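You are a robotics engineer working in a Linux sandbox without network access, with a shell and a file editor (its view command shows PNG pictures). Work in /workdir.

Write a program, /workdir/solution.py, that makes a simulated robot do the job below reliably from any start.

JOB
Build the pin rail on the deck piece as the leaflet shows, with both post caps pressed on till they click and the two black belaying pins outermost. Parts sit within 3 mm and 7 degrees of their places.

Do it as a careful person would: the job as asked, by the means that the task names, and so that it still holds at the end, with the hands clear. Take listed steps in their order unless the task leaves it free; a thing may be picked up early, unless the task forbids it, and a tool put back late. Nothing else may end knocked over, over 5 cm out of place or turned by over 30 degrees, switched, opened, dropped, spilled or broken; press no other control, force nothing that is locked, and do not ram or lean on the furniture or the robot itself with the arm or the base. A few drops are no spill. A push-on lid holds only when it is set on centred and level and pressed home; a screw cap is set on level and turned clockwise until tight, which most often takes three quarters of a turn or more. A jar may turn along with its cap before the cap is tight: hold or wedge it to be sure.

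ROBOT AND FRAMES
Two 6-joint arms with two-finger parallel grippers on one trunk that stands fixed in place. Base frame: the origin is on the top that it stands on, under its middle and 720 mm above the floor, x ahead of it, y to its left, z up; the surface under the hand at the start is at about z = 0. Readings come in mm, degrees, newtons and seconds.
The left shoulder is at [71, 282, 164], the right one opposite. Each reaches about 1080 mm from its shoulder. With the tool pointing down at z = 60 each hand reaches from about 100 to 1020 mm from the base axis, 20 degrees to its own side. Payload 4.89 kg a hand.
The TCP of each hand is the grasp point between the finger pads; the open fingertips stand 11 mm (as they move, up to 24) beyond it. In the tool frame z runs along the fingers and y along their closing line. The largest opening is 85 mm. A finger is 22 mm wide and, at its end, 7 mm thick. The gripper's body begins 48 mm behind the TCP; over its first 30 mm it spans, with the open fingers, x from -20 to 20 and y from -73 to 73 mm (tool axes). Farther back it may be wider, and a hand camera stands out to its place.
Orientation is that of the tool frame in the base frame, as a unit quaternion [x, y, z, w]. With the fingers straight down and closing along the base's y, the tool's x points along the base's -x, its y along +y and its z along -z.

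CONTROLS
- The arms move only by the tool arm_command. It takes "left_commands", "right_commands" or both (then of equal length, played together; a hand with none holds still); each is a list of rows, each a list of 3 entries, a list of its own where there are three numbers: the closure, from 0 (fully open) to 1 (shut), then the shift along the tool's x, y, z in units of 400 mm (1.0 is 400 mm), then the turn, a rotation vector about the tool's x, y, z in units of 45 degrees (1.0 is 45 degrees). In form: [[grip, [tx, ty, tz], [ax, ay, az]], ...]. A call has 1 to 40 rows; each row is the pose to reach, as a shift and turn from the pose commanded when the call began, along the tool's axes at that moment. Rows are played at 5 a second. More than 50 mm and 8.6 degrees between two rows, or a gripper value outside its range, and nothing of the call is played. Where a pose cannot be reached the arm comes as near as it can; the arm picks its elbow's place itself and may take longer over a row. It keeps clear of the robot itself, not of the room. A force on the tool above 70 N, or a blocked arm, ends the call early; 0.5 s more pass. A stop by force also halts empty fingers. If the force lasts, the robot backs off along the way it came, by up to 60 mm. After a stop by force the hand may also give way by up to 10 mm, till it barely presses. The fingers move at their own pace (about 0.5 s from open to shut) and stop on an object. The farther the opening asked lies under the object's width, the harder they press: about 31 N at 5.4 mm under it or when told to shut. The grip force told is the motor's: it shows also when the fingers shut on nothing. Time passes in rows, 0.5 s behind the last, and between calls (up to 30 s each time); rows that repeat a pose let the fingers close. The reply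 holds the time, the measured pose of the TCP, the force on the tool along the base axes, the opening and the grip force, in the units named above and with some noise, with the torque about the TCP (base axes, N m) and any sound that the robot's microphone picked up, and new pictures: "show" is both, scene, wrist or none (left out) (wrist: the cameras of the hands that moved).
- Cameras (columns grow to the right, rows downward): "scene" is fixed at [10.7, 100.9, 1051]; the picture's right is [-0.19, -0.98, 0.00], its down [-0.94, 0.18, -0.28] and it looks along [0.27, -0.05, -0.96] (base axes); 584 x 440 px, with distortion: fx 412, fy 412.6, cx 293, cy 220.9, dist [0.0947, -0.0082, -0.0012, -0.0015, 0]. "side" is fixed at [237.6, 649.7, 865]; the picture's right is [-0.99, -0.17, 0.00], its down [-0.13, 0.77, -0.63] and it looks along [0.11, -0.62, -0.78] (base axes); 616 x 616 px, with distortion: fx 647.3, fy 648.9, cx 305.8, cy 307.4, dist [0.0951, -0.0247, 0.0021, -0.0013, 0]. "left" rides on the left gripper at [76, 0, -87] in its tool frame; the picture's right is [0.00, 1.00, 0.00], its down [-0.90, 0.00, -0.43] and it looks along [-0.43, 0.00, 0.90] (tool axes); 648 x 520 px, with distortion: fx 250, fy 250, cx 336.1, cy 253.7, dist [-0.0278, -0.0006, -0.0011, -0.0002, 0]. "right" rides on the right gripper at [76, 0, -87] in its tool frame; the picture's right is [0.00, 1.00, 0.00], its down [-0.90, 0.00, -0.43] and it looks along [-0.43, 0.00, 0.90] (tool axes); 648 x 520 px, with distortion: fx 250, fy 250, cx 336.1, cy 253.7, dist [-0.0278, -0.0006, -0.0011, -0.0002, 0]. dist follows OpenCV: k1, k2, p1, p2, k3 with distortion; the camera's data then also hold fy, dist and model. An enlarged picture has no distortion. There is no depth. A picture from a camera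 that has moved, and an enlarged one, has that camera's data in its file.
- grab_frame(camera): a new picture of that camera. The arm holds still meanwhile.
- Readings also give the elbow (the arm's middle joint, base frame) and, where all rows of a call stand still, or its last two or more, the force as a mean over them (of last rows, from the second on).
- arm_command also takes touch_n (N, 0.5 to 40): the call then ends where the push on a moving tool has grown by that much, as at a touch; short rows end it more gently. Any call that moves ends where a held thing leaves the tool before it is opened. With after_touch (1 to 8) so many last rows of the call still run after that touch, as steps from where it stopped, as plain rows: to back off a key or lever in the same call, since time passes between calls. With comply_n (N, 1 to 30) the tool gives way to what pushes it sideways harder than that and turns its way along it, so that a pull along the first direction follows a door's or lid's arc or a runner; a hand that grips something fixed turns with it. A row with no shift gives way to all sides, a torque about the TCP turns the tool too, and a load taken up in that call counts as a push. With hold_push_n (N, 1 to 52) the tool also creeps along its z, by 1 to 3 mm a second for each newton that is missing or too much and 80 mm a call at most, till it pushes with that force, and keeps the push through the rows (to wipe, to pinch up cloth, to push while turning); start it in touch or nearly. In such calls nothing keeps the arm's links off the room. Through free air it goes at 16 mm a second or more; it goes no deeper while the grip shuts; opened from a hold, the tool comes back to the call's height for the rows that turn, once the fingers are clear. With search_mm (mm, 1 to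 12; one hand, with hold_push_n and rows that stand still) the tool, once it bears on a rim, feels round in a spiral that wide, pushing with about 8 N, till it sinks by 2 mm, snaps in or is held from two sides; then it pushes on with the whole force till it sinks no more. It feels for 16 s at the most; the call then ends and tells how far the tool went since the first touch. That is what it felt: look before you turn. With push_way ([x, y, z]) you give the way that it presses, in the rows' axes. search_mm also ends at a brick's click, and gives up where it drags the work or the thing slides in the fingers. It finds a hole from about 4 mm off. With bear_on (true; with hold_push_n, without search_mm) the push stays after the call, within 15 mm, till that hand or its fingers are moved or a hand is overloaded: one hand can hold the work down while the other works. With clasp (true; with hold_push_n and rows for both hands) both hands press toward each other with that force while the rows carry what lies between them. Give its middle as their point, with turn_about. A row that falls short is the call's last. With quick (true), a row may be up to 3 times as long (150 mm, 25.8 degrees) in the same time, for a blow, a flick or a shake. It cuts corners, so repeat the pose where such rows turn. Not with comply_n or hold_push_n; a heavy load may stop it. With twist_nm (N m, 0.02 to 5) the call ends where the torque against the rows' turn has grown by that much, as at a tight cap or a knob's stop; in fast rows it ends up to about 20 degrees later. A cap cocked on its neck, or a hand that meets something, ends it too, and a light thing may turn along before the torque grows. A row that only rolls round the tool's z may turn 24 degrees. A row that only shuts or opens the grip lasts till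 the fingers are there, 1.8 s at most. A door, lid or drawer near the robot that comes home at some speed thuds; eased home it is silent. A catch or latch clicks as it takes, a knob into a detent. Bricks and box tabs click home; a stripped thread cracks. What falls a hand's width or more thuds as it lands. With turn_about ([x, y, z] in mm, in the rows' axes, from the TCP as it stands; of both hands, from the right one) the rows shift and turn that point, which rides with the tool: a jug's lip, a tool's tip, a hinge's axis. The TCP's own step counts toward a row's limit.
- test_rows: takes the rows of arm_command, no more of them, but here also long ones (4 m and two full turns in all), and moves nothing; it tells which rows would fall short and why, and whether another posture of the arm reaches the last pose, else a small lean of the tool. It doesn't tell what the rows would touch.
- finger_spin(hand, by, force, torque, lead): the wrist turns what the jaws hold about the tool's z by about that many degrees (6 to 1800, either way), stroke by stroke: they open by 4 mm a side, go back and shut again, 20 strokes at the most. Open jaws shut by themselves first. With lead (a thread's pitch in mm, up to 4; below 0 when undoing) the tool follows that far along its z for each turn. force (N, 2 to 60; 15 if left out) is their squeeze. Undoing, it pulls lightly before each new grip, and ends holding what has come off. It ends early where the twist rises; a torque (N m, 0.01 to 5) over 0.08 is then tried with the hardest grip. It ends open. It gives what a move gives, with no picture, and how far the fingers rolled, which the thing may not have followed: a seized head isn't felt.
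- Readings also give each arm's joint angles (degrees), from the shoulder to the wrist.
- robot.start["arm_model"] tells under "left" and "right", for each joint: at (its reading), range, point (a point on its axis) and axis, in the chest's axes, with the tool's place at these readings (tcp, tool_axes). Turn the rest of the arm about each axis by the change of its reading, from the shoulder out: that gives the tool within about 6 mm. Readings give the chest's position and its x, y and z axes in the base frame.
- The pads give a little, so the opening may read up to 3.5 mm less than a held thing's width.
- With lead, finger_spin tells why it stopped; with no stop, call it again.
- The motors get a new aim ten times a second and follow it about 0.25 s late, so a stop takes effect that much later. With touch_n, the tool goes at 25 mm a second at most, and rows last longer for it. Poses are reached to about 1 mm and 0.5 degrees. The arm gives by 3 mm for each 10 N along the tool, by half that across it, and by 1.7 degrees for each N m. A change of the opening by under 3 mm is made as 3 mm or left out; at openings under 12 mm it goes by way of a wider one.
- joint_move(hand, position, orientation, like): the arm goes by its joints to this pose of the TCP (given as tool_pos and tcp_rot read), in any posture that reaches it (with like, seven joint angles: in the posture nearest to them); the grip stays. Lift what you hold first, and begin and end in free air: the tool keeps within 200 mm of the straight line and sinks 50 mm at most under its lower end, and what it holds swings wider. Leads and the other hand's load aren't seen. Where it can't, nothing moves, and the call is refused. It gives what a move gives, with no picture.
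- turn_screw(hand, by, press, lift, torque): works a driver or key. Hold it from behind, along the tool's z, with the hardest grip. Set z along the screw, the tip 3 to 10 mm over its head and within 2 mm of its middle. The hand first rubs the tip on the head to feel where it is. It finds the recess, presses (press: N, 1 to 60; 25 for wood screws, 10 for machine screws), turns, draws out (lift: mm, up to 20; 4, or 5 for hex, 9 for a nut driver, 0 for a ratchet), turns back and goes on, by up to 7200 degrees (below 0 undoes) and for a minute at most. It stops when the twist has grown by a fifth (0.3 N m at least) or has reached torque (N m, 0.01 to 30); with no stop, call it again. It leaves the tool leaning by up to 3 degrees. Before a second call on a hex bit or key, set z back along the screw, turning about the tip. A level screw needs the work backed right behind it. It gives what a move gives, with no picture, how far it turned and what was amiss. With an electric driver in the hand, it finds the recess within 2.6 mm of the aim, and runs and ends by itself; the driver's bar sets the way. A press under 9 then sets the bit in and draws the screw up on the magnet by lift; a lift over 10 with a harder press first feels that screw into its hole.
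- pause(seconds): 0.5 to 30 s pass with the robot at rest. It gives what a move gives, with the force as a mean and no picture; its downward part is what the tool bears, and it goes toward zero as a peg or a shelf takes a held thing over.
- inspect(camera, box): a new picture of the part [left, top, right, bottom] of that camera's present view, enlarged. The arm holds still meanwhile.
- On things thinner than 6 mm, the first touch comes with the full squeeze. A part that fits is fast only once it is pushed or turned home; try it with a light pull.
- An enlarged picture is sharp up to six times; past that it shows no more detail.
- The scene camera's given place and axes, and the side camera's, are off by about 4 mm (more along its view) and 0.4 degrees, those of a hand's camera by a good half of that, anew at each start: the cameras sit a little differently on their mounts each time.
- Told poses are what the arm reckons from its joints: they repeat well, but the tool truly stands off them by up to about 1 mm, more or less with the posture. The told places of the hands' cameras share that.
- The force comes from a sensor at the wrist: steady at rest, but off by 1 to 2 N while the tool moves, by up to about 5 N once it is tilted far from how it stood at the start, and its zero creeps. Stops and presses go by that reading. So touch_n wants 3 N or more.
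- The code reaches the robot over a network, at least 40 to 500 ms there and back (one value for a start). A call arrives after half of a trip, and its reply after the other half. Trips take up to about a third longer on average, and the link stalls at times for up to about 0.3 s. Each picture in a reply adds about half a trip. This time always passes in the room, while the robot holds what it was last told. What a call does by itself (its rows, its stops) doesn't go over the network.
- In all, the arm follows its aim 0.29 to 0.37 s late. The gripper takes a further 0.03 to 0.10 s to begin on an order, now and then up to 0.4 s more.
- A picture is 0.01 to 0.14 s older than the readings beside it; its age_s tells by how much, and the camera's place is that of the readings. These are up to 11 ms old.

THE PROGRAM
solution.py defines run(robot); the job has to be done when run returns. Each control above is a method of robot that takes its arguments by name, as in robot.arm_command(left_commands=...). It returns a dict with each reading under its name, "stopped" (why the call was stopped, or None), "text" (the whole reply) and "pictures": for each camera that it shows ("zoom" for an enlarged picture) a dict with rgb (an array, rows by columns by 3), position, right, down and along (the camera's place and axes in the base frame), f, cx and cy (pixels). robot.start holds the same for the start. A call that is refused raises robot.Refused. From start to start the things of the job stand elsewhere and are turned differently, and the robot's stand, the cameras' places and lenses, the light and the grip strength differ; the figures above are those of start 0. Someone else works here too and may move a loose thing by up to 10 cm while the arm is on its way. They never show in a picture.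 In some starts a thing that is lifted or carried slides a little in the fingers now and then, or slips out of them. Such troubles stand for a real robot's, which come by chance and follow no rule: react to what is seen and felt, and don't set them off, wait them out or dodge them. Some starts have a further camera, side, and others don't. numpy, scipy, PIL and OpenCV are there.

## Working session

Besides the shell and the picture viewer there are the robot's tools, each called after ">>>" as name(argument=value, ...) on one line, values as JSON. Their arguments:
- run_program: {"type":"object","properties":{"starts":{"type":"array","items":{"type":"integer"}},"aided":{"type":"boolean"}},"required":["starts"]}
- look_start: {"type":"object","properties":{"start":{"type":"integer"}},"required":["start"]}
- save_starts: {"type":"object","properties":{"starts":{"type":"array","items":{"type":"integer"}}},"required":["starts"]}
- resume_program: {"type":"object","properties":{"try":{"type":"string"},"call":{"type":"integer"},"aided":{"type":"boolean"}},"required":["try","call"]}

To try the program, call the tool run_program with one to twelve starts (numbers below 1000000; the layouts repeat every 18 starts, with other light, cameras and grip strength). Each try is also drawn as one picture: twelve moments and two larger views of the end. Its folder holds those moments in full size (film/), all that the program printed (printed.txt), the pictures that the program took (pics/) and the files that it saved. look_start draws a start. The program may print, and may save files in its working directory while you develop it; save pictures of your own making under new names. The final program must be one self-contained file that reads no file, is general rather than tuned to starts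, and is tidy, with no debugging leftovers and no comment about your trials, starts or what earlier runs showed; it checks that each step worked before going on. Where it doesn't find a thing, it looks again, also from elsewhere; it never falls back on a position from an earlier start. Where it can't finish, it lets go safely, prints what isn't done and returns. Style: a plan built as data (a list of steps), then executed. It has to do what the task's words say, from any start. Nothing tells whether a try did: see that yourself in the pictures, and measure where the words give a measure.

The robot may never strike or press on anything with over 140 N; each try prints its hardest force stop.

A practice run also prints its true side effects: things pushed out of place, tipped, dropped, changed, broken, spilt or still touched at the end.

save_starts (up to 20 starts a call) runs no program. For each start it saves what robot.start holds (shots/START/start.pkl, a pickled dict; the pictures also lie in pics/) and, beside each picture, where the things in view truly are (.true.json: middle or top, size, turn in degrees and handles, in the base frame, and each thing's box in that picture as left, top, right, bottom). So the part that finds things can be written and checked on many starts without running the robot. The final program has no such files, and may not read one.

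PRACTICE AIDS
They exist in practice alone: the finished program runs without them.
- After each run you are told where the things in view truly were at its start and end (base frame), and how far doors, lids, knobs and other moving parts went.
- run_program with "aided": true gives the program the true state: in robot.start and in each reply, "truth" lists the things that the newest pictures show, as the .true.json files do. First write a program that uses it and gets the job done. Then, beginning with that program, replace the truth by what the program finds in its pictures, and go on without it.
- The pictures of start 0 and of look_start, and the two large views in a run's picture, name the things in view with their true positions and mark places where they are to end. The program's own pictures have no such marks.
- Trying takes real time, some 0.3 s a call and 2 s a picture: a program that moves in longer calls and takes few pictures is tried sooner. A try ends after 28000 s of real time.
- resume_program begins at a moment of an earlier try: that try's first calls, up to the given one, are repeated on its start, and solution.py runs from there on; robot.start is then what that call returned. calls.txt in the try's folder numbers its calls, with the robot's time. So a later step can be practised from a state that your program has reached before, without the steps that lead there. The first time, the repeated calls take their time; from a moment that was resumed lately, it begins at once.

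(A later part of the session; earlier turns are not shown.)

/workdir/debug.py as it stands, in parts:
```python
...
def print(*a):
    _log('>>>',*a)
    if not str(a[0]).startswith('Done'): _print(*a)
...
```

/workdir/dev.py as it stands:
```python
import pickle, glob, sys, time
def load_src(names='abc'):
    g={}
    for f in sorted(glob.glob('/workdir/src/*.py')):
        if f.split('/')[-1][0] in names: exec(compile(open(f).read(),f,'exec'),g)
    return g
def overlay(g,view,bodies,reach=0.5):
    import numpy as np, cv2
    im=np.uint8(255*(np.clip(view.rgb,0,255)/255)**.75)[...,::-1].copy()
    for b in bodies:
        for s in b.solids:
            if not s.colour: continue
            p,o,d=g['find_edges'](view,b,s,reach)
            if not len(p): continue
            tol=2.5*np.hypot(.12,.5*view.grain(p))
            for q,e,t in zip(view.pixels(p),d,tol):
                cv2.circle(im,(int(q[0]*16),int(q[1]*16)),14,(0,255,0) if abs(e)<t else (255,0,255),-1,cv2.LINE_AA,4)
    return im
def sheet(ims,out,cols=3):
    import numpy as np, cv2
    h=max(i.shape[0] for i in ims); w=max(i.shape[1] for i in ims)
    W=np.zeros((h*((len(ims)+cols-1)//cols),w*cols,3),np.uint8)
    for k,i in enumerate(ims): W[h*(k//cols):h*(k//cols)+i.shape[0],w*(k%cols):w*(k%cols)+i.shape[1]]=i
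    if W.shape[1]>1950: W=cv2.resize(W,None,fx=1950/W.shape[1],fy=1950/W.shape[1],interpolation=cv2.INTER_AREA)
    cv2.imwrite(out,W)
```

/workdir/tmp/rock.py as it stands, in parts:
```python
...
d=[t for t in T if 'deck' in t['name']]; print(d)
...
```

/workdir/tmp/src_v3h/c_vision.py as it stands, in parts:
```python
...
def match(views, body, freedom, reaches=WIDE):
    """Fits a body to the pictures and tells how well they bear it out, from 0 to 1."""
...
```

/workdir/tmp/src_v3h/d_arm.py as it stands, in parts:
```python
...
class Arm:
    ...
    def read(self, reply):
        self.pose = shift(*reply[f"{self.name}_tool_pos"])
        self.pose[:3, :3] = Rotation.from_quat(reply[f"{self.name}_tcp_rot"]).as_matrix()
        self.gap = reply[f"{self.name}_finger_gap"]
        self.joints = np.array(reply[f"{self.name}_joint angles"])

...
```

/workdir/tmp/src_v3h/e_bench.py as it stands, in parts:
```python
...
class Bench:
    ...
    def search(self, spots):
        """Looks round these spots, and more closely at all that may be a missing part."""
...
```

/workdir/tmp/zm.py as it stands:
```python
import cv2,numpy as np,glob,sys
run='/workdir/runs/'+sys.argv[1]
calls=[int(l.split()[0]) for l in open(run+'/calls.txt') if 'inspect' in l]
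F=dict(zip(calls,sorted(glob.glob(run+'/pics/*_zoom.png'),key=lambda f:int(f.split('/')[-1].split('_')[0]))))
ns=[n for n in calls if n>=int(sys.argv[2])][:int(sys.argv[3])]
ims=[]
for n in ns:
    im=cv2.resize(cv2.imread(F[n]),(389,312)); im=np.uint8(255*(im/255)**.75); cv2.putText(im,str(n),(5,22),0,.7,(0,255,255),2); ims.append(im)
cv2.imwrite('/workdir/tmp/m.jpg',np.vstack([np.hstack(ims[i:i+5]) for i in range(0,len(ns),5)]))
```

```bash
cd /workdir && cat fake.py; cat x_drop.py; cat offl.py | head -60
```

```text
"""dev only: kinematic stand-in for the robot, with seeing replaced by the truth, to exercise planner and routes"""
import sys, json, io, contextlib
from dev import *
g=load_src('abcdefg'); globals().update({k:v for k,v in g.items() if not k.startswith('__')})
np.set_printoptions(precision=1,suppress=True,linewidth=200)
KINDS={'bitt post':POST,'pin rail':RAIL,'post cap':CAP,'wooden belaying pin':WOODEN_PIN,'iron belaying pin':BLACK_PIN}
def P(p): return f'{p[:3,3].round()} z{p[:3,2].round(2)} y{p[:3,1].round(2)}'
class R:
    class Refused(Exception): pass
def play(s,poses,**o):
    for a,b in zip([s.aim]+poses,poses): assert apart(a,b)[0]<50 and apart(a,b)[1]<8.6,apart(a,b)
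    s.pose=s.aim=poses[-1]; j=s.linkage.solve(s.pose); s.rowcount=getattr(s,'rowcount',0)+len(poses)
    if j is not None: s.joints=j
    if s.load: s.load.pose=s.pose@s.hold
    else: s.gap=s.opening
Arm.play=play; Arm.can_follow=lambda s,poses:True
def world(s):
    r=R(); r.start=pickle.load(open(f'/workdir/shots/{s}/start.pkl','rb'))
    T={(t['name'],tuple(t['centre'])):t for f in glob.glob(f'/workdir/shots/{s}/pics/*.true.json') for t in json.load(open(f))['things'] if 'centre' in t}
    b=Bench(r); b.calibrate=lambda a:None; b.survey=lambda:None
    def ff():
        post=max((t for t in T.values() if t['name']=='bitt post'),key=lambda t:t['centre'][1]); l=[t for t in T.values() if 'leaflet' in t['name']][0]
        board=[t for t in T.values() if 'board' in t['name']]
        c=board[0]['centre'][:2] if board else np.array(post['centre'][:2])-(50,230)
        b.board.pose=shift(*c,9); b.deck.pose=b.board.pose@DECK_ON_BOARD; b.leaflet.pose=shift(*l['centre'][:2])@turn(z=l['yaw']+90); return True
    b.find_fixtures=ff; r.grab_frame=lambda camera:r.start
    plan=make_plan(b.deck); b.begin([x.seat.kind for x in plan if x.action is Builder.mount])
    b.parts=[Body(POST.solids,h.pose,POST) for h in b.holders(POST)]+[Body(k.solids,h.pose,k) for h,k in zip(b.holders(WOODEN_PIN),[BLACK_PIN]+4*[WOODEN_PIN]+[BLACK_PIN])]
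    for t in T.values():
        k=KINDS.get(t['name'])
        if k is RAIL or k is CAP:
            p=Body(k.solids,kind=k); best=[]
            for ax in ([(1,0),(-1,0),(0,1),(0,-1)]):
                p.pose=shift(*t['centre'])@turn(z=t['yaw'])@turn(*np.array(ax)*t['tilt'])@(turn(y=90) if k is RAIL else np.eye(4))@shift(*-p.middle)
                best.append((min(x.distance(p.points,3).min() for x in (b.room[0],b.board)),p.pose))
            p.pose=max(best,key=lambda x:x[0])[1]; b.rest(p); b.parts.append(p)
    B=Builder(b); B.log=[]
    def look(arm,points): b.looks.append((middle_of(points),(arm.pose@arm.camera)[:3,3]))
    b.look=look; B.confirm=lambda a,p:None
    def pick(grasp):
        arm,part,grip,opening,back=grasp; B.planner.tried.append(part.pose@grip); pose=part.pose@grip
        B.log.append(f'{part.kind.name} {arm.name[0]} lean{lean_of(pose):.0f} low{Body(gripper(span(part,grip)),pose).extent[:,2].min()-part.centre[2]:.0f}')
        b.travel(arm,shift(*60*back)@pose,opening); arm.move(pose); arm.load,arm.hold,arm.gap,arm.opening=part,inv(grip),span(part,grip),0; arm.move(shift(*45*back)@pose)
    B.pick=pick
    def insert(arm,seat):
        part=arm.load; note=f'->{"seat" if seat.base is b.deck else "holder"} lean{lean_of(arm.pose):.0f}'
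        if B.helper or (part.kind is not RAIL and lean_of(arm.pose)>10):
            points=seat.framing(part); look(arm,points)
            try:
                b.view_of(points,part); e=b.looks[-1][1]; hid=np.any([x.hides(e,part.points[::25]) for x in arm.bodies()+b.fixtures+[q for q in b.parts if q is not part]],0).mean()
                note+=f' help{angle(e-part.centre,b.looks[-2][1]-part.centre):.0f}/{hid:.1f}'
            except NoWay: note+=' NOHELP'
        _,pose=B.hover(arm,[seat]); arm.move(pose@inv(arm.hold)); B.log.append(note)
    B.insert=insert; B.helper=False
    def put_down(arm,depth):
        part=arm.load; arm.move(raised(arm.aim,BOARD_TOP-part.extent[:,2].min())); B.log.append(f'->place lean{lean_of(arm.pose):.0f} {(part.centre-b.board.pose[:3,3])[:2].round()}'); B.release(arm)
        z=part.pose[:3,2]; att=np.eye(4) if z[2]>.85 else turn(z=np.degrees(np.arctan2(z[1],z[0]))+np.random.randn()*4)@turn(y=90)
        part.pose=shift(*part.centre+np.random.randn(3)*2)@att@shift(*-part.middle); part.pose=raised(part.pose,BOARD_TOP+.1-part.extent[:,2].min()); see(part)
    def see(part):
        for _ in range(2): b.view_of(part.centre+circle(1.15*part.radius+45,0))
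    B.put_down=put_down; B.see=see
    def seated(part,seat,*a): part.pose=seat.pose; return True
    B.is_seated=seated
    return b,B,plan
if __name__=='__main__':
    for s in map(int,sys.argv[2:]):
        t=time.time(); b,B,plan=world(s); B.helper=sys.argv[1]=='h'
        for a in b.arms: b.face(carry(b.deck.pose,box((-70,70),(-145,145),(0,))),[a])
        for x,y in SEARCH[0]: b.view_of(b.board.pose[:3,3]+(x,y,0)+circle(200,0))
        for p in b.parts[8:]: B.see(p)
        for step in plan:
            t1=time.time()
            try: B.done[step.name]=step.action(B,step.seat); B.planner.tried.clear(); b.looks.clear()
            except Trouble as e:
                B.log.append(f'!!! {step.name}: {e}')
                if any(a.load for a in b.arms) or step.stage<3: break
            if time.time()-t1>8: B.log.append(f'({time.time()-t1:.0f}s)')
            B.log.append('|')
        print(s,f'{time.time()-t:.0f}s rows',sum(a.rowcount for a in b.arms),' '.join(B.log).replace(' lean0','').replace('wooden ','').replace('black ',''),flush=True)


# ======== development only: lets go of parts on the way
_go=Arm.go; _PLAN={}; _RNG=[]
def _dropping(s,goal,things):
    if not _RNG:
        _RNG.append(np.random.default_rng(int(s.frame['rgb'].sum())))
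        for k in _RNG[0].choice(['post','post','rail','cap','wooden pin','wooden pin','black pin'],3,replace=False): _PLAN[k]=_PLAN.get(k,0)+1
    if s.load and _PLAN.get(s.load.kind.name) and _RNG[0].random()<.7:
        route=next(filter(s.can_follow,islice(s.passage(things).routes(s.aim,goal),8)),None)
        if route:
            _PLAN[s.load.kind.name]-=1; s.play(route[:1+int(len(route)*_RNG[0].uniform(.1,.9))])
            _log('>>> INJECT',s.load.kind.name,s.load.centre); load,s.load=s.load,None; s.grip(40); s.load=load; s.grip(0)
    _go(s,goal,things)
Arm.go=_dropping
"""offline access to the views that a dev run logged"""
import pickle, json, glob, numpy as np, cv2
from dev import *
def load_views(g,run,tags=None,calls=None):
    tans={}
    S=pickle.load(open(f'{run}/samples.pkl','rb')); R=pickle.load(open(f'{run}/replies.pkl','rb'))
    K={k.name:k for k in (g['POST'],g['RAIL'],g['CAP'],g['WOODEN_PIN'],g['BLACK_PIN'])}
    files=sorted(glob.glob(f'{run}/pics/*_zoom.png'),key=lambda f:int(f.split('/')[-1].split('_')[0]))
    files=dict(zip([n for n,r in enumerate(R) if n and isinstance(r,dict) and 'zoom' in (r.get('pictures') or {})],files))
    for n,tag,pose,pal,bodies,hand,state in S:
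        if tags and tag!='caldeck' and not any(tag.startswith(t) for t in tags): continue
        if calls and tag!='caldeck' and n not in calls: continue
        pic=dict(R[n]['pictures']['zoom']); pic['rgb']=cv2.imread(files[n])[...,::-1]
        fx=[g['Body'](s,p) for s,p in zip((g['BOARD'],g['DECK'],g['LEAFLET'],g['TRUNK']),state[0])]
        parts=[g['Body'](K[k].solids,p,K[k]) for k,p in state[1]]
        v=g['View'](pic,tan=None,blockers=fx+parts+[g['Body'](g['gripper'](max(round(hand[1])-2,0)),hand[0])])
        v.pose=pose; v.n=n; v.tag=tag; v.hand=hand; v.fx=fx; v.parts=parts
        v.tan=pal if isinstance(pal,np.ndarray) else tans.get(tuple(pal[0]))
        if tag=='caldeck' and v.tan is None: tans[tuple(pal[0])]=v.read_tan(fx[1])
        if tags and not any(tag.startswith(t) for t in tags): continue
        v.truth=R[n].get('truth') or []
        v.bodies=[]
        for k,p in bodies:
            if k in K:
                b=g['Body'](K[k].solids,p,K[k])
                near=[q for q in parts if q.kind is b.kind and np.linalg.norm(q.centre-b.centre)<12]
                if near: b=near[0]; b.prior=b.pose; b.pose=p
                v.bodies.append(b)
        yield v
```

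```bash
cd /workdir && python3 tmp/zm.py 048_start225 296 20; awk '$1>=296 && $1<=420' runs/048_start225/calls.txt | grep -v test_rows | tr '\n' ';' | cut -c1-3000
```

```text
296 492.4 s inspect;297 494.1 s arm_command;298 496.1 s arm_command;299 496.2 s inspect;301 501.6 s arm_command;305 509.5 s arm_command;306 511.6 s arm_command;307 511.8 s inspect;308 513.3 s arm_command;309 516.3 s arm_command;310 518.0 s arm_command;311 519.6 s arm_command;312 521.6 s arm_command;315 528.8 s arm_command;316 531.2 s arm_command;317 531.4 s inspect;319 533.9 s arm_command;320 535.3 s arm_command;321 536.7 s arm_command;322 544.6 s arm_command;323 544.8 s inspect;324 546.4 s arm_command;325 546.7 s inspect;326 550.3 s arm_command;327 550.5 s inspect;330 555.9 s arm_command;331 556.0 s inspect;333 561.2 s arm_command;334 562.7 s arm_command;337 569.6 s arm_command;338 572.1 s arm_command;339 572.3 s inspect;341 574.6 s arm_command;342 580.5 s arm_command;343 580.7 s inspect;344 582.5 s arm_command;345 584.6 s arm_command;346 584.8 s inspect;349 591.9 s arm_command;350 592.1 s inspect;352 597.8 s arm_command;356 603.6 s arm_command;357 603.9 s inspect;358 605.4 s arm_command;359 608.4 s arm_command;360 610.1 s arm_command;361 611.7 s arm_command;362 613.8 s arm_command;365 620.9 s arm_command;366 623.3 s arm_command;367 623.5 s inspect;370 630.8 s arm_command;371 632.2 s arm_command;372 632.4 s inspect;374 639.9 s arm_command;375 641.3 s arm_command;377 643.0 s arm_command;378 644.6 s arm_command;379 646.0 s arm_command;380 653.4 s arm_command;381 653.6 s inspect;382 655.3 s arm_command;383 655.5 s inspect;384 657.4 s arm_command;385 659.5 s arm_command;386 659.6 s inspect;388 665.0 s arm_command;392 672.9 s arm_command;393 674.6 s arm_command;394 674.7 s inspect;395 676.4 s arm_command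;396 679.4 s arm_command;397 681.0 s arm_command;398 683.0 s arm_command;399 685.1 s arm_command;402 692.1 s arm_command;403 694.5 s arm_command;404 694.7 s inspect;406 697.3 s arm_command;407 704.5 s arm_command;408 704.6 s inspect;409 706.3 s arm_command;410 706.5 s inspect;411 708.1 s arm_command;412 709.6 s arm_command;413 709.7 s inspect;414 711.4 s arm_command;415 712.9 s arm_command;416 714.3 s arm_command;417 715.9 s arm_command;418 718.0 s arm_command;419 718.2 s inspect;
```

View /workdir/tmp/m.jpg

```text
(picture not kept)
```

```bash
cd /workdir; python3 tmp/zm.py 048_start225 226 15; awk '$1>=226 && $1<=300' runs/048_start225/calls.txt | grep -v test_rows | tr '\n' ';' | cut -c1-3000
```

```text
226 362.8 s arm_command;227 364.8 s arm_command;230 371.9 s arm_command;231 374.3 s arm_command;232 374.6 s inspect;234 377.0 s arm_command;235 384.4 s arm_command;236 384.6 s inspect;237 386.5 s arm_command;238 388.5 s arm_command;239 388.7 s inspect;243 396.5 s arm_command;244 396.7 s inspect;245 398.3 s arm_command;246 401.3 s arm_command;247 402.9 s arm_command;248 404.8 s arm_command;249 406.8 s arm_command;252 414.1 s arm_command;253 419.1 s arm_command;254 419.4 s inspect;256 421.8 s arm_command;257 429.3 s arm_command;258 429.5 s inspect;259 431.1 s arm_command;260 431.2 s inspect;261 432.9 s arm_command;262 434.3 s arm_command;263 435.8 s arm_command;264 435.9 s inspect;265 437.5 s arm_command;266 439.0 s arm_command;267 440.4 s arm_command;268 442.0 s arm_command;269 444.0 s arm_command;270 444.2 s inspect;273 451.0 s arm_command;274 451.2 s inspect;278 459.5 s arm_command;279 460.8 s arm_command;280 460.9 s inspect;281 462.4 s arm_command;282 465.5 s arm_command;283 467.1 s arm_command;284 468.8 s arm_command;285 470.8 s arm_command;288 477.9 s arm_command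;289 479.5 s arm_command;290 479.7 s inspect;292 482.2 s arm_command;293 490.4 s arm_command;294 490.6 s inspect;295 492.2 s arm_command;296 492.4 s inspect;297 494.1 s arm_command;298 496.1 s arm_command;299 496.2 s inspect;
```

View /workdir/tmp/m.jpg

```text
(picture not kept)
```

```bash
cd /workdir; cat dev.py | head -30; ls ex*.py tmp/*.py; cat runs/048_start225/pics/250_zoom.json | head -c 600; echo; cat ex8.py | head -60
```

```text
import pickle, glob, sys, time
def load_src(names='abc'):
    g={}
    for f in sorted(glob.glob('/workdir/src/*.py')):
        if f.split('/')[-1][0] in names: exec(compile(open(f).read(),f,'exec'),g)
    return g
def overlay(g,view,bodies,reach=0.5):
    import numpy as np, cv2
    im=np.uint8(255*(np.clip(view.rgb,0,255)/255)**.75)[...,::-1].copy()
    for b in bodies:
        for s in b.solids:
            if not s.colour: continue
            p,o,d=g['find_edges'](view,b,s,reach)
            if not len(p): continue
            tol=2.5*np.hypot(.12,.5*view.grain(p))
            for q,e,t in zip(view.pixels(p),d,tol):
                cv2.circle(im,(int(q[0]*16),int(q[1]*16)),14,(0,255,0) if abs(e)<t else (255,0,255),-1,cv2.LINE_AA,4)
    return im
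def sheet(ims,out,cols=3):
    import numpy as np, cv2
    h=max(i.shape[0] for i in ims); w=max(i.shape[1] for i in ims)
    W=np.zeros((h*((len(ims)+cols-1)//cols),w*cols,3),np.uint8)
    for k,i in enumerate(ims): W[h*(k//cols):h*(k//cols)+i.shape[0],w*(k%cols):w*(k%cols)+i.shape[1]]=i
    if W.shape[1]>1950: W=cv2.resize(W,None,fx=1950/W.shape[1],fy=1950/W.shape[1],interpolation=cv2.INTER_AREA)
    cv2.imwrite(out,W)
ex1.py
ex10.py
ex2.py
ex3.py
ex4.py
ex5.py
ex6.py
ex6h.py
ex7h.py
ex8.py
ex9.py
tmp/cal.py
tmp/capblob.py
tmp/col.py
tmp/coldata.py
tmp/colplot.py
tmp/dims.py
tmp/dims2.py
tmp/ecc.py
tmp/ex7_loop.py
tmp/expo.py
tmp/hue.py
tmp/kicks.py
tmp/meas.py
tmp/pal.py
tmp/park.py
tmp/posediff.py
tmp/posediff2.py
tmp/posediff3.py
tmp/posediff4.py
tmp/prof.py
tmp/rattle.py
tmp/rock.py
tmp/slid.py
tmp/slides.py
tmp/sway.py
tmp/sway2.py
tmp/t3.py
tmp/t4.py
tmp/t5.py
tmp/t_cap.py
tmp/t_fix.py
tmp/t_held.py
tmp/t_leaf.py
tmp/t_locate.py
tmp/t_scene.py
tmp/t_w.py
tmp/walls.py
tmp/watch.py
tmp/x2.py
tmp/x3.py
tmp/x4.py
tmp/x_head.py
tmp/x_rattle.py
tmp/yaws.py
tmp/zm.py
{"position": [295.1, -133.1, 233.0], "right": [-0.8665, 0.4988, 0.0164], "down": [0.4572, 0.7801, 0.427], "along": [0.2002, 0.3775, -0.9041], "f": 1057.1, "cx": 345.6, "cy": 85.3, "age_s": 0.02}
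    state(); rng=np.random.default_rng(SEED); J=circle(.5,0,4)
    class End(Exception): pass
    def chk(tag):
        s,k=state()
        if k>1: print(n,tag,(arm.pose-P0)[:3,3],s,k)
        if k>6:
            robot.pause(seconds=2); state(); robot.pause(seconds=1)
            if state()[1]>3: raise End
    try:
      for n in range(30):
        x,y=(0,0) if n<2 else rng.normal((-.3,0),.6)
        goal=shift(x,y,-35)@P0; arm.play(line(arm.aim,raised(goal,38),10)+[raised(goal,35)]*2)
        poses=[shift(*J[k%4]*(z>1.5)+(0,0,z))@goal for k,z in enumerate(np.arange(35,-9,-1.2))]
        t=arm.play(poses[:25],touch_n=4); chk('descent')
        if not t:
            arm.play(poses[25:],touch_n=4); chk('touch')
            g=arm.pose; arm.play([raised(g,3),g,g]); chk('settle')
            arm.grip(18); chk('release'); arm.grip(0); chk('regrip')
        arm.move(raised(goal,35),4); chk('out')
    except End: print('rattle',n,x,y)
```

```bash
cd /workdir && cat tmp/rock.py | head -30; cat tmp/kicks.py | head -30; for f in 243 247 250 253 258; do python3 -c "
import json;d=json.load(open('runs/048_start225/pics/${f}_zoom.json'));print($f,d['position'],d['along'],d['right'])"; done; grep -n "hole 2" -A40 runs/045_start212/log.txt | cut -c1-170 | sed -n 14,42p
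```

```text
import sys,json,glob,pickle,cv2,numpy as np
sys.path.insert(0,'/workdir')
from dev import *
g=load_src('abcdefg'); globals().update({k:v for k,v in g.items() if not k.startswith('__')})
np.set_printoptions(precision=2,suppress=True,linewidth=200)
run='/workdir/runs/030_start200'
calls=[int(l.split()[0]) for l in open(run+'/calls.txt') if 'inspect' in l]
F=dict(zip(calls,sorted(glob.glob(run+'/pics/*_zoom.png'),key=lambda f:int(f.split('/')[-1].split('_')[0]))))
def pic(n):
    p=json.load(open(F[n][:-3]+'json')); p['rgb']=cv2.imread(F[n])[...,::-1]; return p
S=pickle.load(open('/workdir/shots/200/start.pkl','rb'))
class R: start=S
arm=Arm(R,'right')
T=json.load(open('/workdir/shots/200/pics/000_scene.true.json'))
T=T if isinstance(T,list) else T['things']
d=[t for t in T if 'deck' in t['name']]; print(d)
deck=Body(DECK,shift(330,-50,35))
def hand(p): return camera_pose(p)@inv(arm.camera)
p8,p9=pic(8),pic(9)
far=View(p8,blockers=[Body(gripper(83),hand(p8))]); near=View(p9); near.tan=far.read_tan(deck)
free={deck:Freedom(deck.pose,15,15,.01,.001,.001,2)}
fit([(far,deck)],free,(25,15,8,4)); free.update(dict.fromkeys((far,near),Freedom(near.pose,3,3,3,.25,.25,.25)))
print(fit([(far,deck),(near,Body(pads(85.3),hand(p9)))],free,(6,)+WIDE)); mount=inv(hand(p9)@arm.camera)@near.pose
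print('deck',deck.pose[:3,3],turn_of(deck.pose),'mount',mount[:3,3],turn_of(mount))
plan=make_plan(deck)
for n in [c for c in calls if 200<=c<=354]:
    p=pic(n); H=hand(p)
    if abs(H[0,3]-deck.pose[0,3])>12 or H[2,3]>230 or H[2,3]<100: continue
    parts=[s.seat.part for s in plan if s.stage in(1,2,4)]
    k=np.argmin([abs(s.seat.pose[1,3]-H[1,3]) for s in plan[7:]]); seat=plan[7+k].seat
import sys,pickle,glob,re,numpy as np
rows=[]
for run in sorted(sum([glob.glob(f'runs/0{k}_*') for k in (18,19,20,25,26)],[])):
    try: R=pickle.load(open(run+'/replies.pkl','rb'))
    except: continue
    L=open(run+'/log.txt').read().splitlines()
    for i,l in enumerate(L):
        m=re.match(r'\[(\d+) .*misfit lower (wooden|black) pin \[(.*)\]',l)
        if not m: continue
        n=int(m[1]); mf=np.array(m[3].split(),float)
        if mf[1]>3: continue
        # release call
        k=next((k for k in range(n+1,min(n+5,len(R))) if isinstance(R[k],dict) and any(15<R[k].get(h+'_finger_gap',0)<22 for h in('left','right'))),None)
        if k is None or k+2>=len(R): continue
        def T(j): 
            while not (isinstance(R[j],dict) and R[j].get('truth')): j-=1
            return R[j]['truth']
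        def pins(j): return [t for t in T(j) if 'belaying' in t['name'] and 105<t['centre'][2]<122]
        def rail(j): return next((t for t in T(j) if t['name']=='pin rail'),None)
        a,b=pins(k-1),pins(k+2)
        if not a or not rail(k-1) or not rail(n-1): continue
        d=[]
        for p in a:
            q=min(b,key=lambda q:abs(q['centre'][1]-p['centre'][1])) if b else p
            d.append(abs((q['yaw']-p['yaw']+180)%360-180))
        j=max(j for j in range(i) if '] held ' in L[j])
        S=[sum(np.array(re.search(r'\[([^\]]*)\] \[',x[x.index('q '):])[1].split(),float) for x in L[t:t+2]) for t in range(j,i+3) if ' sight q' in L[t] and 'rim q' in L[t+1]]
        if len(S)!=2 or R[n].get('right_tool_pos')[2]<120 or R[n].get('left_tool_pos')[2]<120: continue
        push=S[-1]-S[0]*.5
        rows.append((run[5:],k,len(a),max(d),rail(k-1)['tilt'],rail(k-1)['centre'][0]-rail(n-1)['centre'][0],push[0],push[1],mf[0],mf[1]))
243 [294.3, -134.3, 232.9] [0.206, 0.3753, -0.9038] [-0.8668, 0.4986, 0.0095]
247 [294.7, -133.5, 233.0] [0.2002, 0.3777, -0.904] [-0.8665, 0.4988, 0.0165]
250 [295.1, -133.1, 233.0] [0.2002, 0.3775, -0.9041] [-0.8665, 0.4988, 0.0164]
253 [295.8, -133.2, 282.9] [0.2, 0.3774, -0.9042] [-0.8664, 0.499, 0.0166]
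258 [318.9, -174.3, 219.7] [0.4296, -0.004, -0.9031] [0.0061, 1.0, -0.0015]
321-[296 466s]   rim q 0.99 [-0.01  0.07  0.  ] [ 0.   -0.   -0.04]
322-[296 466s] misfit measure wooden pin [0.82 1.07] q 1.00
323-[298 468s]    cmd left 2  [329.7, 84.4, 196.3] F [0.0, 0.2, -0.3] gap 11.5 
324-[298 468s] hover 0.0s [329.7  84.4 196.3] z[-0.01  0.   -1.  ] x[-0.5   0.86  0.  ] lean 0
325-[299 470s]    cmd left 4  [329.8, 84.5, 180.6] F [0.8, 0.4, 0.0] gap 11.5 
326-[300 478s]    cmd left 37 {'touch_n': 4} [330.0, 84.5, 143.9] F [0.7, 0.1, 0.7] gap 11.5 stopped in row 34 (left hand): the force on the tool changed by as muc
327-[300 478s] misfit lower wooden pin [ 0.44 -1.76] q 1.00
328-[301 478s] sight q 0.96 [0.36 0.29 0.4 ] [ 0.   -0.02  0.08]
329-[301 478s]   rim q 1.00 [-0.01  0.    0.  ] [ 0.    0.   -0.01]
330-[301 478s] misfit shows_at wooden pin [ 0.3 -0.3] q 0.95
331-[302 479s]    cmd left 3  [329.0, 84.4, 143.9] F [1.3, 0.0, 0.6] gap 11.5 
332-[303 481s]    cmd left 3  [329.1, 84.4, 143.9] F [0.6, 0.3, 1.6] gap 11.5 
333-[304 481s] sight q 0.94 [-0.46 -0.08  0.13] [ 0.02 -0.14  0.2 ]
334-[304 481s]   rim q 0.95 [-0.03  0.01  0.  ] [ 0.    0.   -0.04]
335-[304 481s] misfit shows_at wooden pin [ 0.27 -0.24] q 0.95
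336-[305 482s]    cmd left 3  [329.1, 84.4, 143.9] F [0.4, 0.1, 0.2] gap 19.6 
337-[306 484s]    cmd left 6  [329.1, 84.5, 193.7] F [0.4, -0.3, 0.0] gap 19.6 
338-[307 484s] sight q 0.97 [0.13 0.   0.57] [-0.03 -0.02 -0.1 ]
339-[307 484s]   rim q 0.98 [-0.    0.01  0.  ] [ 0.    0.   -0.01]
340-[307 484s] misfit shows_at wooden pin [ 0.29 -0.4 ] q 1.00
341-[307 484s] >>> Done: set a wooden pin in hole 3
342-[309 484s] MOVE wooden pin 0.7s SEAT left tool [ 264.3 -132.3   72.5] z[-0. -0. -1.] x[-1. -0.  0.] grip [-0.   0.  63.3] z[ 0.  0. -1.] x[-1.  0. -0.] 12 32 back [-0
343-[311 490s]    cmd left 18  [265.4, -132.8, 133.6] F [0.5, 0.1, 0.1] gap 32.4 
344-[312 490s] track wooden pin 0.2s q 1.00 fill 1.00 [ 265.6 -131.    39.8]  inhand [ -0.9    2.63 124.49] [  0.21  -0.15 -57.3 ]
345-[313 492s]    cmd left 2  [265.8, -130.8, 127.5] F [0.4, -0.1, -0.1] gap 32.4 
346-[314 495s]    cmd left 11 {'touch_n': 5} [265.8, -130.9, 78.9] F [0.6, 0.4, 0.1] gap 32.4 
347-[315 496s]    cmd left 4 {'touch_n': 4} [265.7, -130.7, 72.8] F [0.6, 0.3, 0.0] gap 32.4 
348-[316 498s]    cmd left 3  [265.7, -130.7, 72.9] F [0.5, 0.3, 0.5] gap 11.5 
```

>>> save_starts(starts=[225,232])

```text
shots/225: start.pkl, pics/000_scene.true.json, pics/000_right.true.json, pics/000_left.true.json, pics/000_side.true.json
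shots/232: start.pkl, pics/000_scene.true.json, pics/000_right.true.json, pics/000_left.true.json, pics/000_side.true.json
```

```bash
cd /workdir && sed -n 30,60p tmp/rock.py; grep -n inspect runs/048_start225/calls.txt | head -5; cat > tmp/relief.py <<'EOF'
import sys,re,glob,numpy as np
np.set_printoptions(precision=2,suppress=True,linewidth=200)
vec=lambda x:np.array(re.search(r'\[([^\]]*)\] \[',x[x.index('q '):])[1].split(),float)
for run in sorted(glob.glob('runs/'+sys.argv[1])):
    L=open(run+'/log.txt').read().splitlines()
    for i,l in enumerate(L):
        m=re.match(r'\[(\d+) .*misfit lower (wooden|black) pin \[(.*)\]',l)
        if not m or float(m[3].split()[1])>3: continue
        pos=lambda x:np.array(eval(re.search(r'(\[[-\d., ]*\]) F',x)[1]))
        p0=pos(L[i-1])
        if p0[2]<120: continue
        j=max(j for j in range(i) if '] sight q' in L[j] and '] held ' in L[j-1])
        s0=vec(L[j])+vec(L[j+1]); belief=s0*.5; out=[]; n=0; p=p0
        for t in range(i+1,min(len(L),i+40)):
            x=L[t]
            if '] sight q' in x and 'rim q' in L[t+1]:
                s=vec(x)+vec(L[t+1]); d=belief+s-s0; belief=belief+s*.5
                out.append((f'{n}x h({(p-p0)[0]:+.1f},{(p-p0)[1]:+.1f}) ' if n and p[2]<160 else 'FREE ' if n else '')+f'r({d[0]:+.1f},{d[1]:+.1f})'); n=0
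                if p[2]>160: break
            elif ' cmd ' in x: n+=1; p=pos(x)
        print(run[-3:],m[1],' | '.join(out))
EOF
python3 tmp/relief.py '045_*' | head -80
```

```text
    k=np.argmin([abs(s.seat.pose[1,3]-H[1,3]) for s in plan[7:]]); seat=plan[7+k].seat
    pins=[s.seat.part for s in plan[7:7+k+1]]; pins.append(pins[-1].at(raised(pins[-1].pose,max(0,H[2,3]-146))))
    v=View(p,mount,far.tan,[deck]+parts+pins+[Body(gripper(10),H)])
    start=v.pose; frame=raised(placed(np.eye(4),seat.pose[:3,3]),32)
    def off(): return (start@inv(v.pose)@frame-frame)[:3,3]
    q=fit([(v,b) for b in [deck]+parts[:3]],{v:Freedom(frame,2,2,.7,.15,.15,.4)}); a=off(); mid=v.pose
    q2=fit([(v,parts[2])],{v:Freedom(frame,.5,.5,.01,.01,.01,.1)}); b=off()
    v.pose=mid; q3=fit([(v,deck)],{v:Freedom(frame,.5,.5,.01,.01,.01,.1)}); c=off()
    v.pose=start; fit([(v,parts[2])],{v:Freedom(frame,2,2,.01,.01,.01,.3)}); e=off()
    v.pose=start; fit([(v,deck)],{v:Freedom(frame,2,.01,.01,.01,.01,.1)}); f=off()
    print(n,k+1,'hand',(H-seat.pose)[:3,3],turn_of(H@inv(turn(z=30)@DOWN))[:2],'all',a,'rail',b[:2],'deck',c[:1],'| fixed z: rail',e[:2],'deck',f[:1],f'{q:.2f} {q2:.2f} {q3:.2f}')
8:8 11.0 s inspect
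9:9 11.3 s inspect
16:16 23.1 s inspect
17:17 23.4 s inspect
21:21 27.0 s inspect
212 244 r(+0.3,-0.6) | 3x h(-0.1,+0.6) r(+0.2,-0.6) | 3x h(-0.6,+1.5) r(+0.1,-0.6) | FREE r(-0.2,+0.4)
212 278 r(-0.1,+0.6) | FREE r(-0.4,+0.2)
212 300 r(+0.4,+0.3) | 2x h(-0.9,-0.1) r(-0.2,+0.0) | FREE r(+0.1,+0.1)
212 325 r(+0.2,-0.6) | 1x h(+0.1,+0.7) r(+0.1,-0.8) | 1x h(+0.1,+1.6) r(+0.3,-0.7) | FREE r(-0.4,+0.3)
212 358 r(+0.2,+0.3) | 3x h(+0.0,+0.0) r(+0.2,+0.2) | 3x h(-0.5,-0.9) r(-0.5,+0.4) | FREE r(-0.4,-0.5)
212 391 r(-0.1,+0.4) | 1x h(+0.0,+0.0) r(-0.1,+0.4) | 1x h(+0.0,-0.7) r(-0.3,+0.7) | FREE r(-0.3,+0.3)
213 427 r(+0.1,+0.0) | FREE r(+0.5,-0.6)
213 453 r(+0.2,-0.1) | FREE r(+0.1,+0.1)
213 478 r(+0.1,-0.1) | FREE r(+0.1,-0.5)
213 502 r(+0.0,-0.4) | 3x h(-0.4,+0.8) r(-0.0,+0.1) | FREE r(+0.4,+0.3)
213 713 r(+0.1,-0.1) | FREE r(+0.4,-0.4)
213 739 r(-0.2,-0.3) | 3x h(+0.4,+0.3) r(+0.4,-0.3) | 3x h(-0.4,+0.5) r(+0.1,-0.3) | FREE r(+0.3,-0.3)
213 1448 FREE r(-2.3,+0.3)
214 216 r(+0.3,-0.5) | FREE r(+0.4,-0.4)
214 436 r(+0.2,+0.1) | FREE r(+0.1,+0.2)
214 458 r(+0.3,+0.0) | FREE r(+0.1,-0.4)
214 480 r(+0.0,+0.2) | FREE r(+0.2,-0.3)
214 503 r(-0.3,+0.3) | 3x h(+1.1,+0.3) r(+0.2,-0.3) | FREE r(+0.2,-0.6)
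214 532 r(+0.2,+0.2) | FREE r(+0.3,+0.2)
215 341 r(-0.0,-0.3) | FREE r(+0.2,+0.0)
215 365 r(+0.1,-0.2) | FREE r(+0.1,+0.1)
215 386 r(-0.0,-0.2) | FREE r(+0.1,+0.0)
215 408 r(+0.1,-0.4) | 3x h(+0.1,+0.5) r(+0.3,-0.5) | 3x h(+0.1,+1.1) r(+0.3,-0.2) | FREE r(+0.4,+0.5)
215 439 r(+0.0,+0.4) | 1x h(+0.0,-0.1) r(-0.0,+0.3) | FREE r(-0.2,+0.3)
215 464 r(+0.0,-0.6) | 1x h(+0.0,+1.1) r(+0.4,-0.5) | 2x h(-0.4,+1.3) r(+0.3,-0.2) | FREE r(+0.5,-0.4)
216 255 r(+0.6,-0.2) | 2x h(-0.1,+0.0) r(+0.7,-0.2) | 3x h(-1.3,-0.4) r(-0.4,-0.2) | FREE r(+0.1,+0.4)
216 287 r(+0.6,-0.1) | 3x h(-0.6,+0.5) r(+0.3,-0.1) | FREE r(+0.1,+0.1)
216 313 r(+0.1,-0.6) | 2x h(-0.1,+0.9) r(+0.0,+0.2) | FREE r(-0.2,+0.2)
216 340 r(-0.1,+0.4) | 1x h(+0.0,+0.0) r(+0.0,+0.4) | 3x h(-0.5,-0.9) r(+0.2,-0.3) | FREE r(-0.2,-0.3)
216 374 r(+0.2,+0.0) | FREE r(+0.0,+0.1)
216 398 r(+0.2,+0.5) | 2x h(-0.5,-0.4) r(-0.3,+0.5) | 1x h(-0.4,-0.4) r(-0.3,+0.5) | FREE r(-0.6,+0.5)
217 210 r(+0.2,+0.3) | FREE r(+0.3,+0.5)
217 232 r(+0.4,+0.0) | FREE r(+0.4,-0.0)
217 254 r(+0.2,-0.3) | 1x h(-0.1,+0.0) r(+0.3,-0.2) | 1x h(+0.0,+0.6) r(+0.3,+0.6) | FREE r(+0.4,+0.1)
217 282 r(+0.4,+0.4) | 3x h(-0.4,+0.0) r(-0.1,+0.1) | FREE r(-0.0,+0.2)
217 311 r(+0.4,+0.0) | 2x h(-0.2,+0.0) r(+0.4,+0.0) | FREE r(+0.1,+0.1)
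217 336 r(+0.2,+0.0) | FREE r(+0.5,+0.0)
218 268 r(+0.5,-0.2) | 3x h(-0.4,+0.0) r(+0.2,-0.2) | FREE r(-0.1,+0.2)
218 294 r(+0.1,-0.3) | FREE r(+0.5,-0.1)
218 316 r(-0.1,+0.0) | FREE r(-0.2,+0.3)
218 339 r(-0.1,+0.1) | FREE r(-0.2,-0.1)
218 362 r(+0.1,-0.0) | FREE r(+0.5,+0.1)
218 384 r(+0.4,-1.1) | 1x h(-0.4,+1.0) r(+0.4,-0.7) | 3x h(-1.1,+1.6) r(+0.2,-0.1) | FREE r(+0.2,-0.4)
219 222 r(+0.2,-0.0) | FREE r(-0.1,-0.0)
219 245 r(+0.6,-0.2) | 1x h(-1.1,+0.3) r(+0.0,-0.2) | FREE r(-0.1,-0.1)
219 269 r(+0.2,+0.0) | FREE r(+0.3,-0.5)
219 294 r(-0.2,-0.1) | FREE r(-0.3,+0.3)
219 379 r(-0.0,-0.2) | FREE r(-0.2,-0.8)
219 403 r(-0.1,+0.2) | FREE r(+0.0,-0.1)
220 216 r(+0.0,-0.7) | 2x h(+0.0,+0.9) r(+0.0,-0.7) | 1x h(-0.1,+1.3) r(+0.0,-0.7) | FREE r(-0.2,+1.2)
220 247 r(+0.1,-0.1) | FREE r(-0.0,+0.2)
220 269 r(-0.3,-0.7) | 1x h(+0.1,+1.0) r(+0.1,-0.7) | 3x h(-0.3,+1.5) r(-0.3,-0.7) | FREE r(-0.4,+0.1)
220 302 r(+0.3,+0.0) | FREE r(-0.1,+0.3)
220 327 r(+0.1,-0.6) | 2x h(+0.0,+0.7) r(+0.0,+0.0) | FREE r(-0.5,-0.5)
220 354 r(+0.1,+0.1) | FREE r(-0.3,+0.1)
221 460 r(-0.1,-0.7) | 1x h(+0.4,+1.0) r(+0.1,-0.1) | FREE r(+0.0,+0.0)
221 486 r(-0.2,-0.3) | 1x h(+0.1,+0.0) r(-0.1,-0.3) | FREE r(-0.5,+0.0)
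221 511 r(+0.4,-0.1) | 3x h(-0.4,-0.1) r(-0.2,-0.1) | FREE r(-0.2,-0.2)
221 537 r(-0.1,+0.5) | 1x h(+0.0,+0.0) r(-0.1,+0.5) | 1x h(-0.1,-0.7) r(+0.1,+0.4) | FREE r(-0.3,-0.5)
221 565 r(+0.1,+0.9) | 3x h(-0.6,-0.6) r(-0.5,+1.3) | 3x h(-0.7,-2.2) r(-0.1,+1.0) | FREE r(-0.1,+0.5)
221 598 r(+0.0,+0.4) | FREE r(-0.3,-0.3)
221 610 r(+0.1,+0.7) | FREE r(-0.4,+0.0)
221 626 r(+0.1,+0.6) | 3x h(-0.7,-0.2) r(-0.6,+0.9) | FREE r(-0.2,+0.0)
221 644 r(+0.0,+0.8) | 2x h(-0.2,-0.5) r(-0.4,+0.7) | 1x h(-0.3,-1.2) r(-0.6,+1.0) | FREE r(-0.3,+0.7)
222 403 r(-0.1,+0.1) | FREE r(-0.4,+0.3)
222 427 r(+0.5,-0.1) | 2x h(-0.7,+0.4) r(+0.2,-0.1) | FREE r(-0.0,-0.1)
222 452 r(+0.2,+0.2) | FREE r(+0.1,-0.1)
222 474 r(-0.1,+0.1) | FREE r(-0.2,-0.0)
222 497 r(+0.3,-0.3) | 2x h(-0.3,+0.7) r(+0.1,+0.1) | FREE r(-0.1,+0.1)
222 527 r(+0.6,-0.4) | 1x h(-0.9,+0.4) r(+0.1,-0.2) | FREE r(+0.1,-0.0)
223 241 r(+0.4,-0.5) | 1x h(-0.7,+0.9) r(+0.2,-0.5) | 1x h(-0.8,+0.9) r(+0.2,-0.5) | FREE r(+0.2,+0.3)
223 270 r(+0.4,-0.3) | 3x h(-0.3,+1.0) r(+0.3,-0.3) | 1x h(-0.4,+1.1) r(+0.4,-0.3) | FREE r(+0.5,-0.3)
223 297 r(-0.2,-0.1) | FREE r(-0.1,-0.3)
223 319 r(+0.1,+0.0) | FREE r(+0.2,-0.2)
223 344 r(-0.6,+0.2) | 1x h(+0.9,-0.5) r(-0.3,+0.1) | FREE r(-0.1,-0.1)
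223 368 r(-0.3,+0.3) | 3x h(+0.3,+0.0) r(-0.3,+0.3) | 1x h(+0.7,-0.8) r(-0.1,+0.3) | FREE r(+0.2,+0.3)
```

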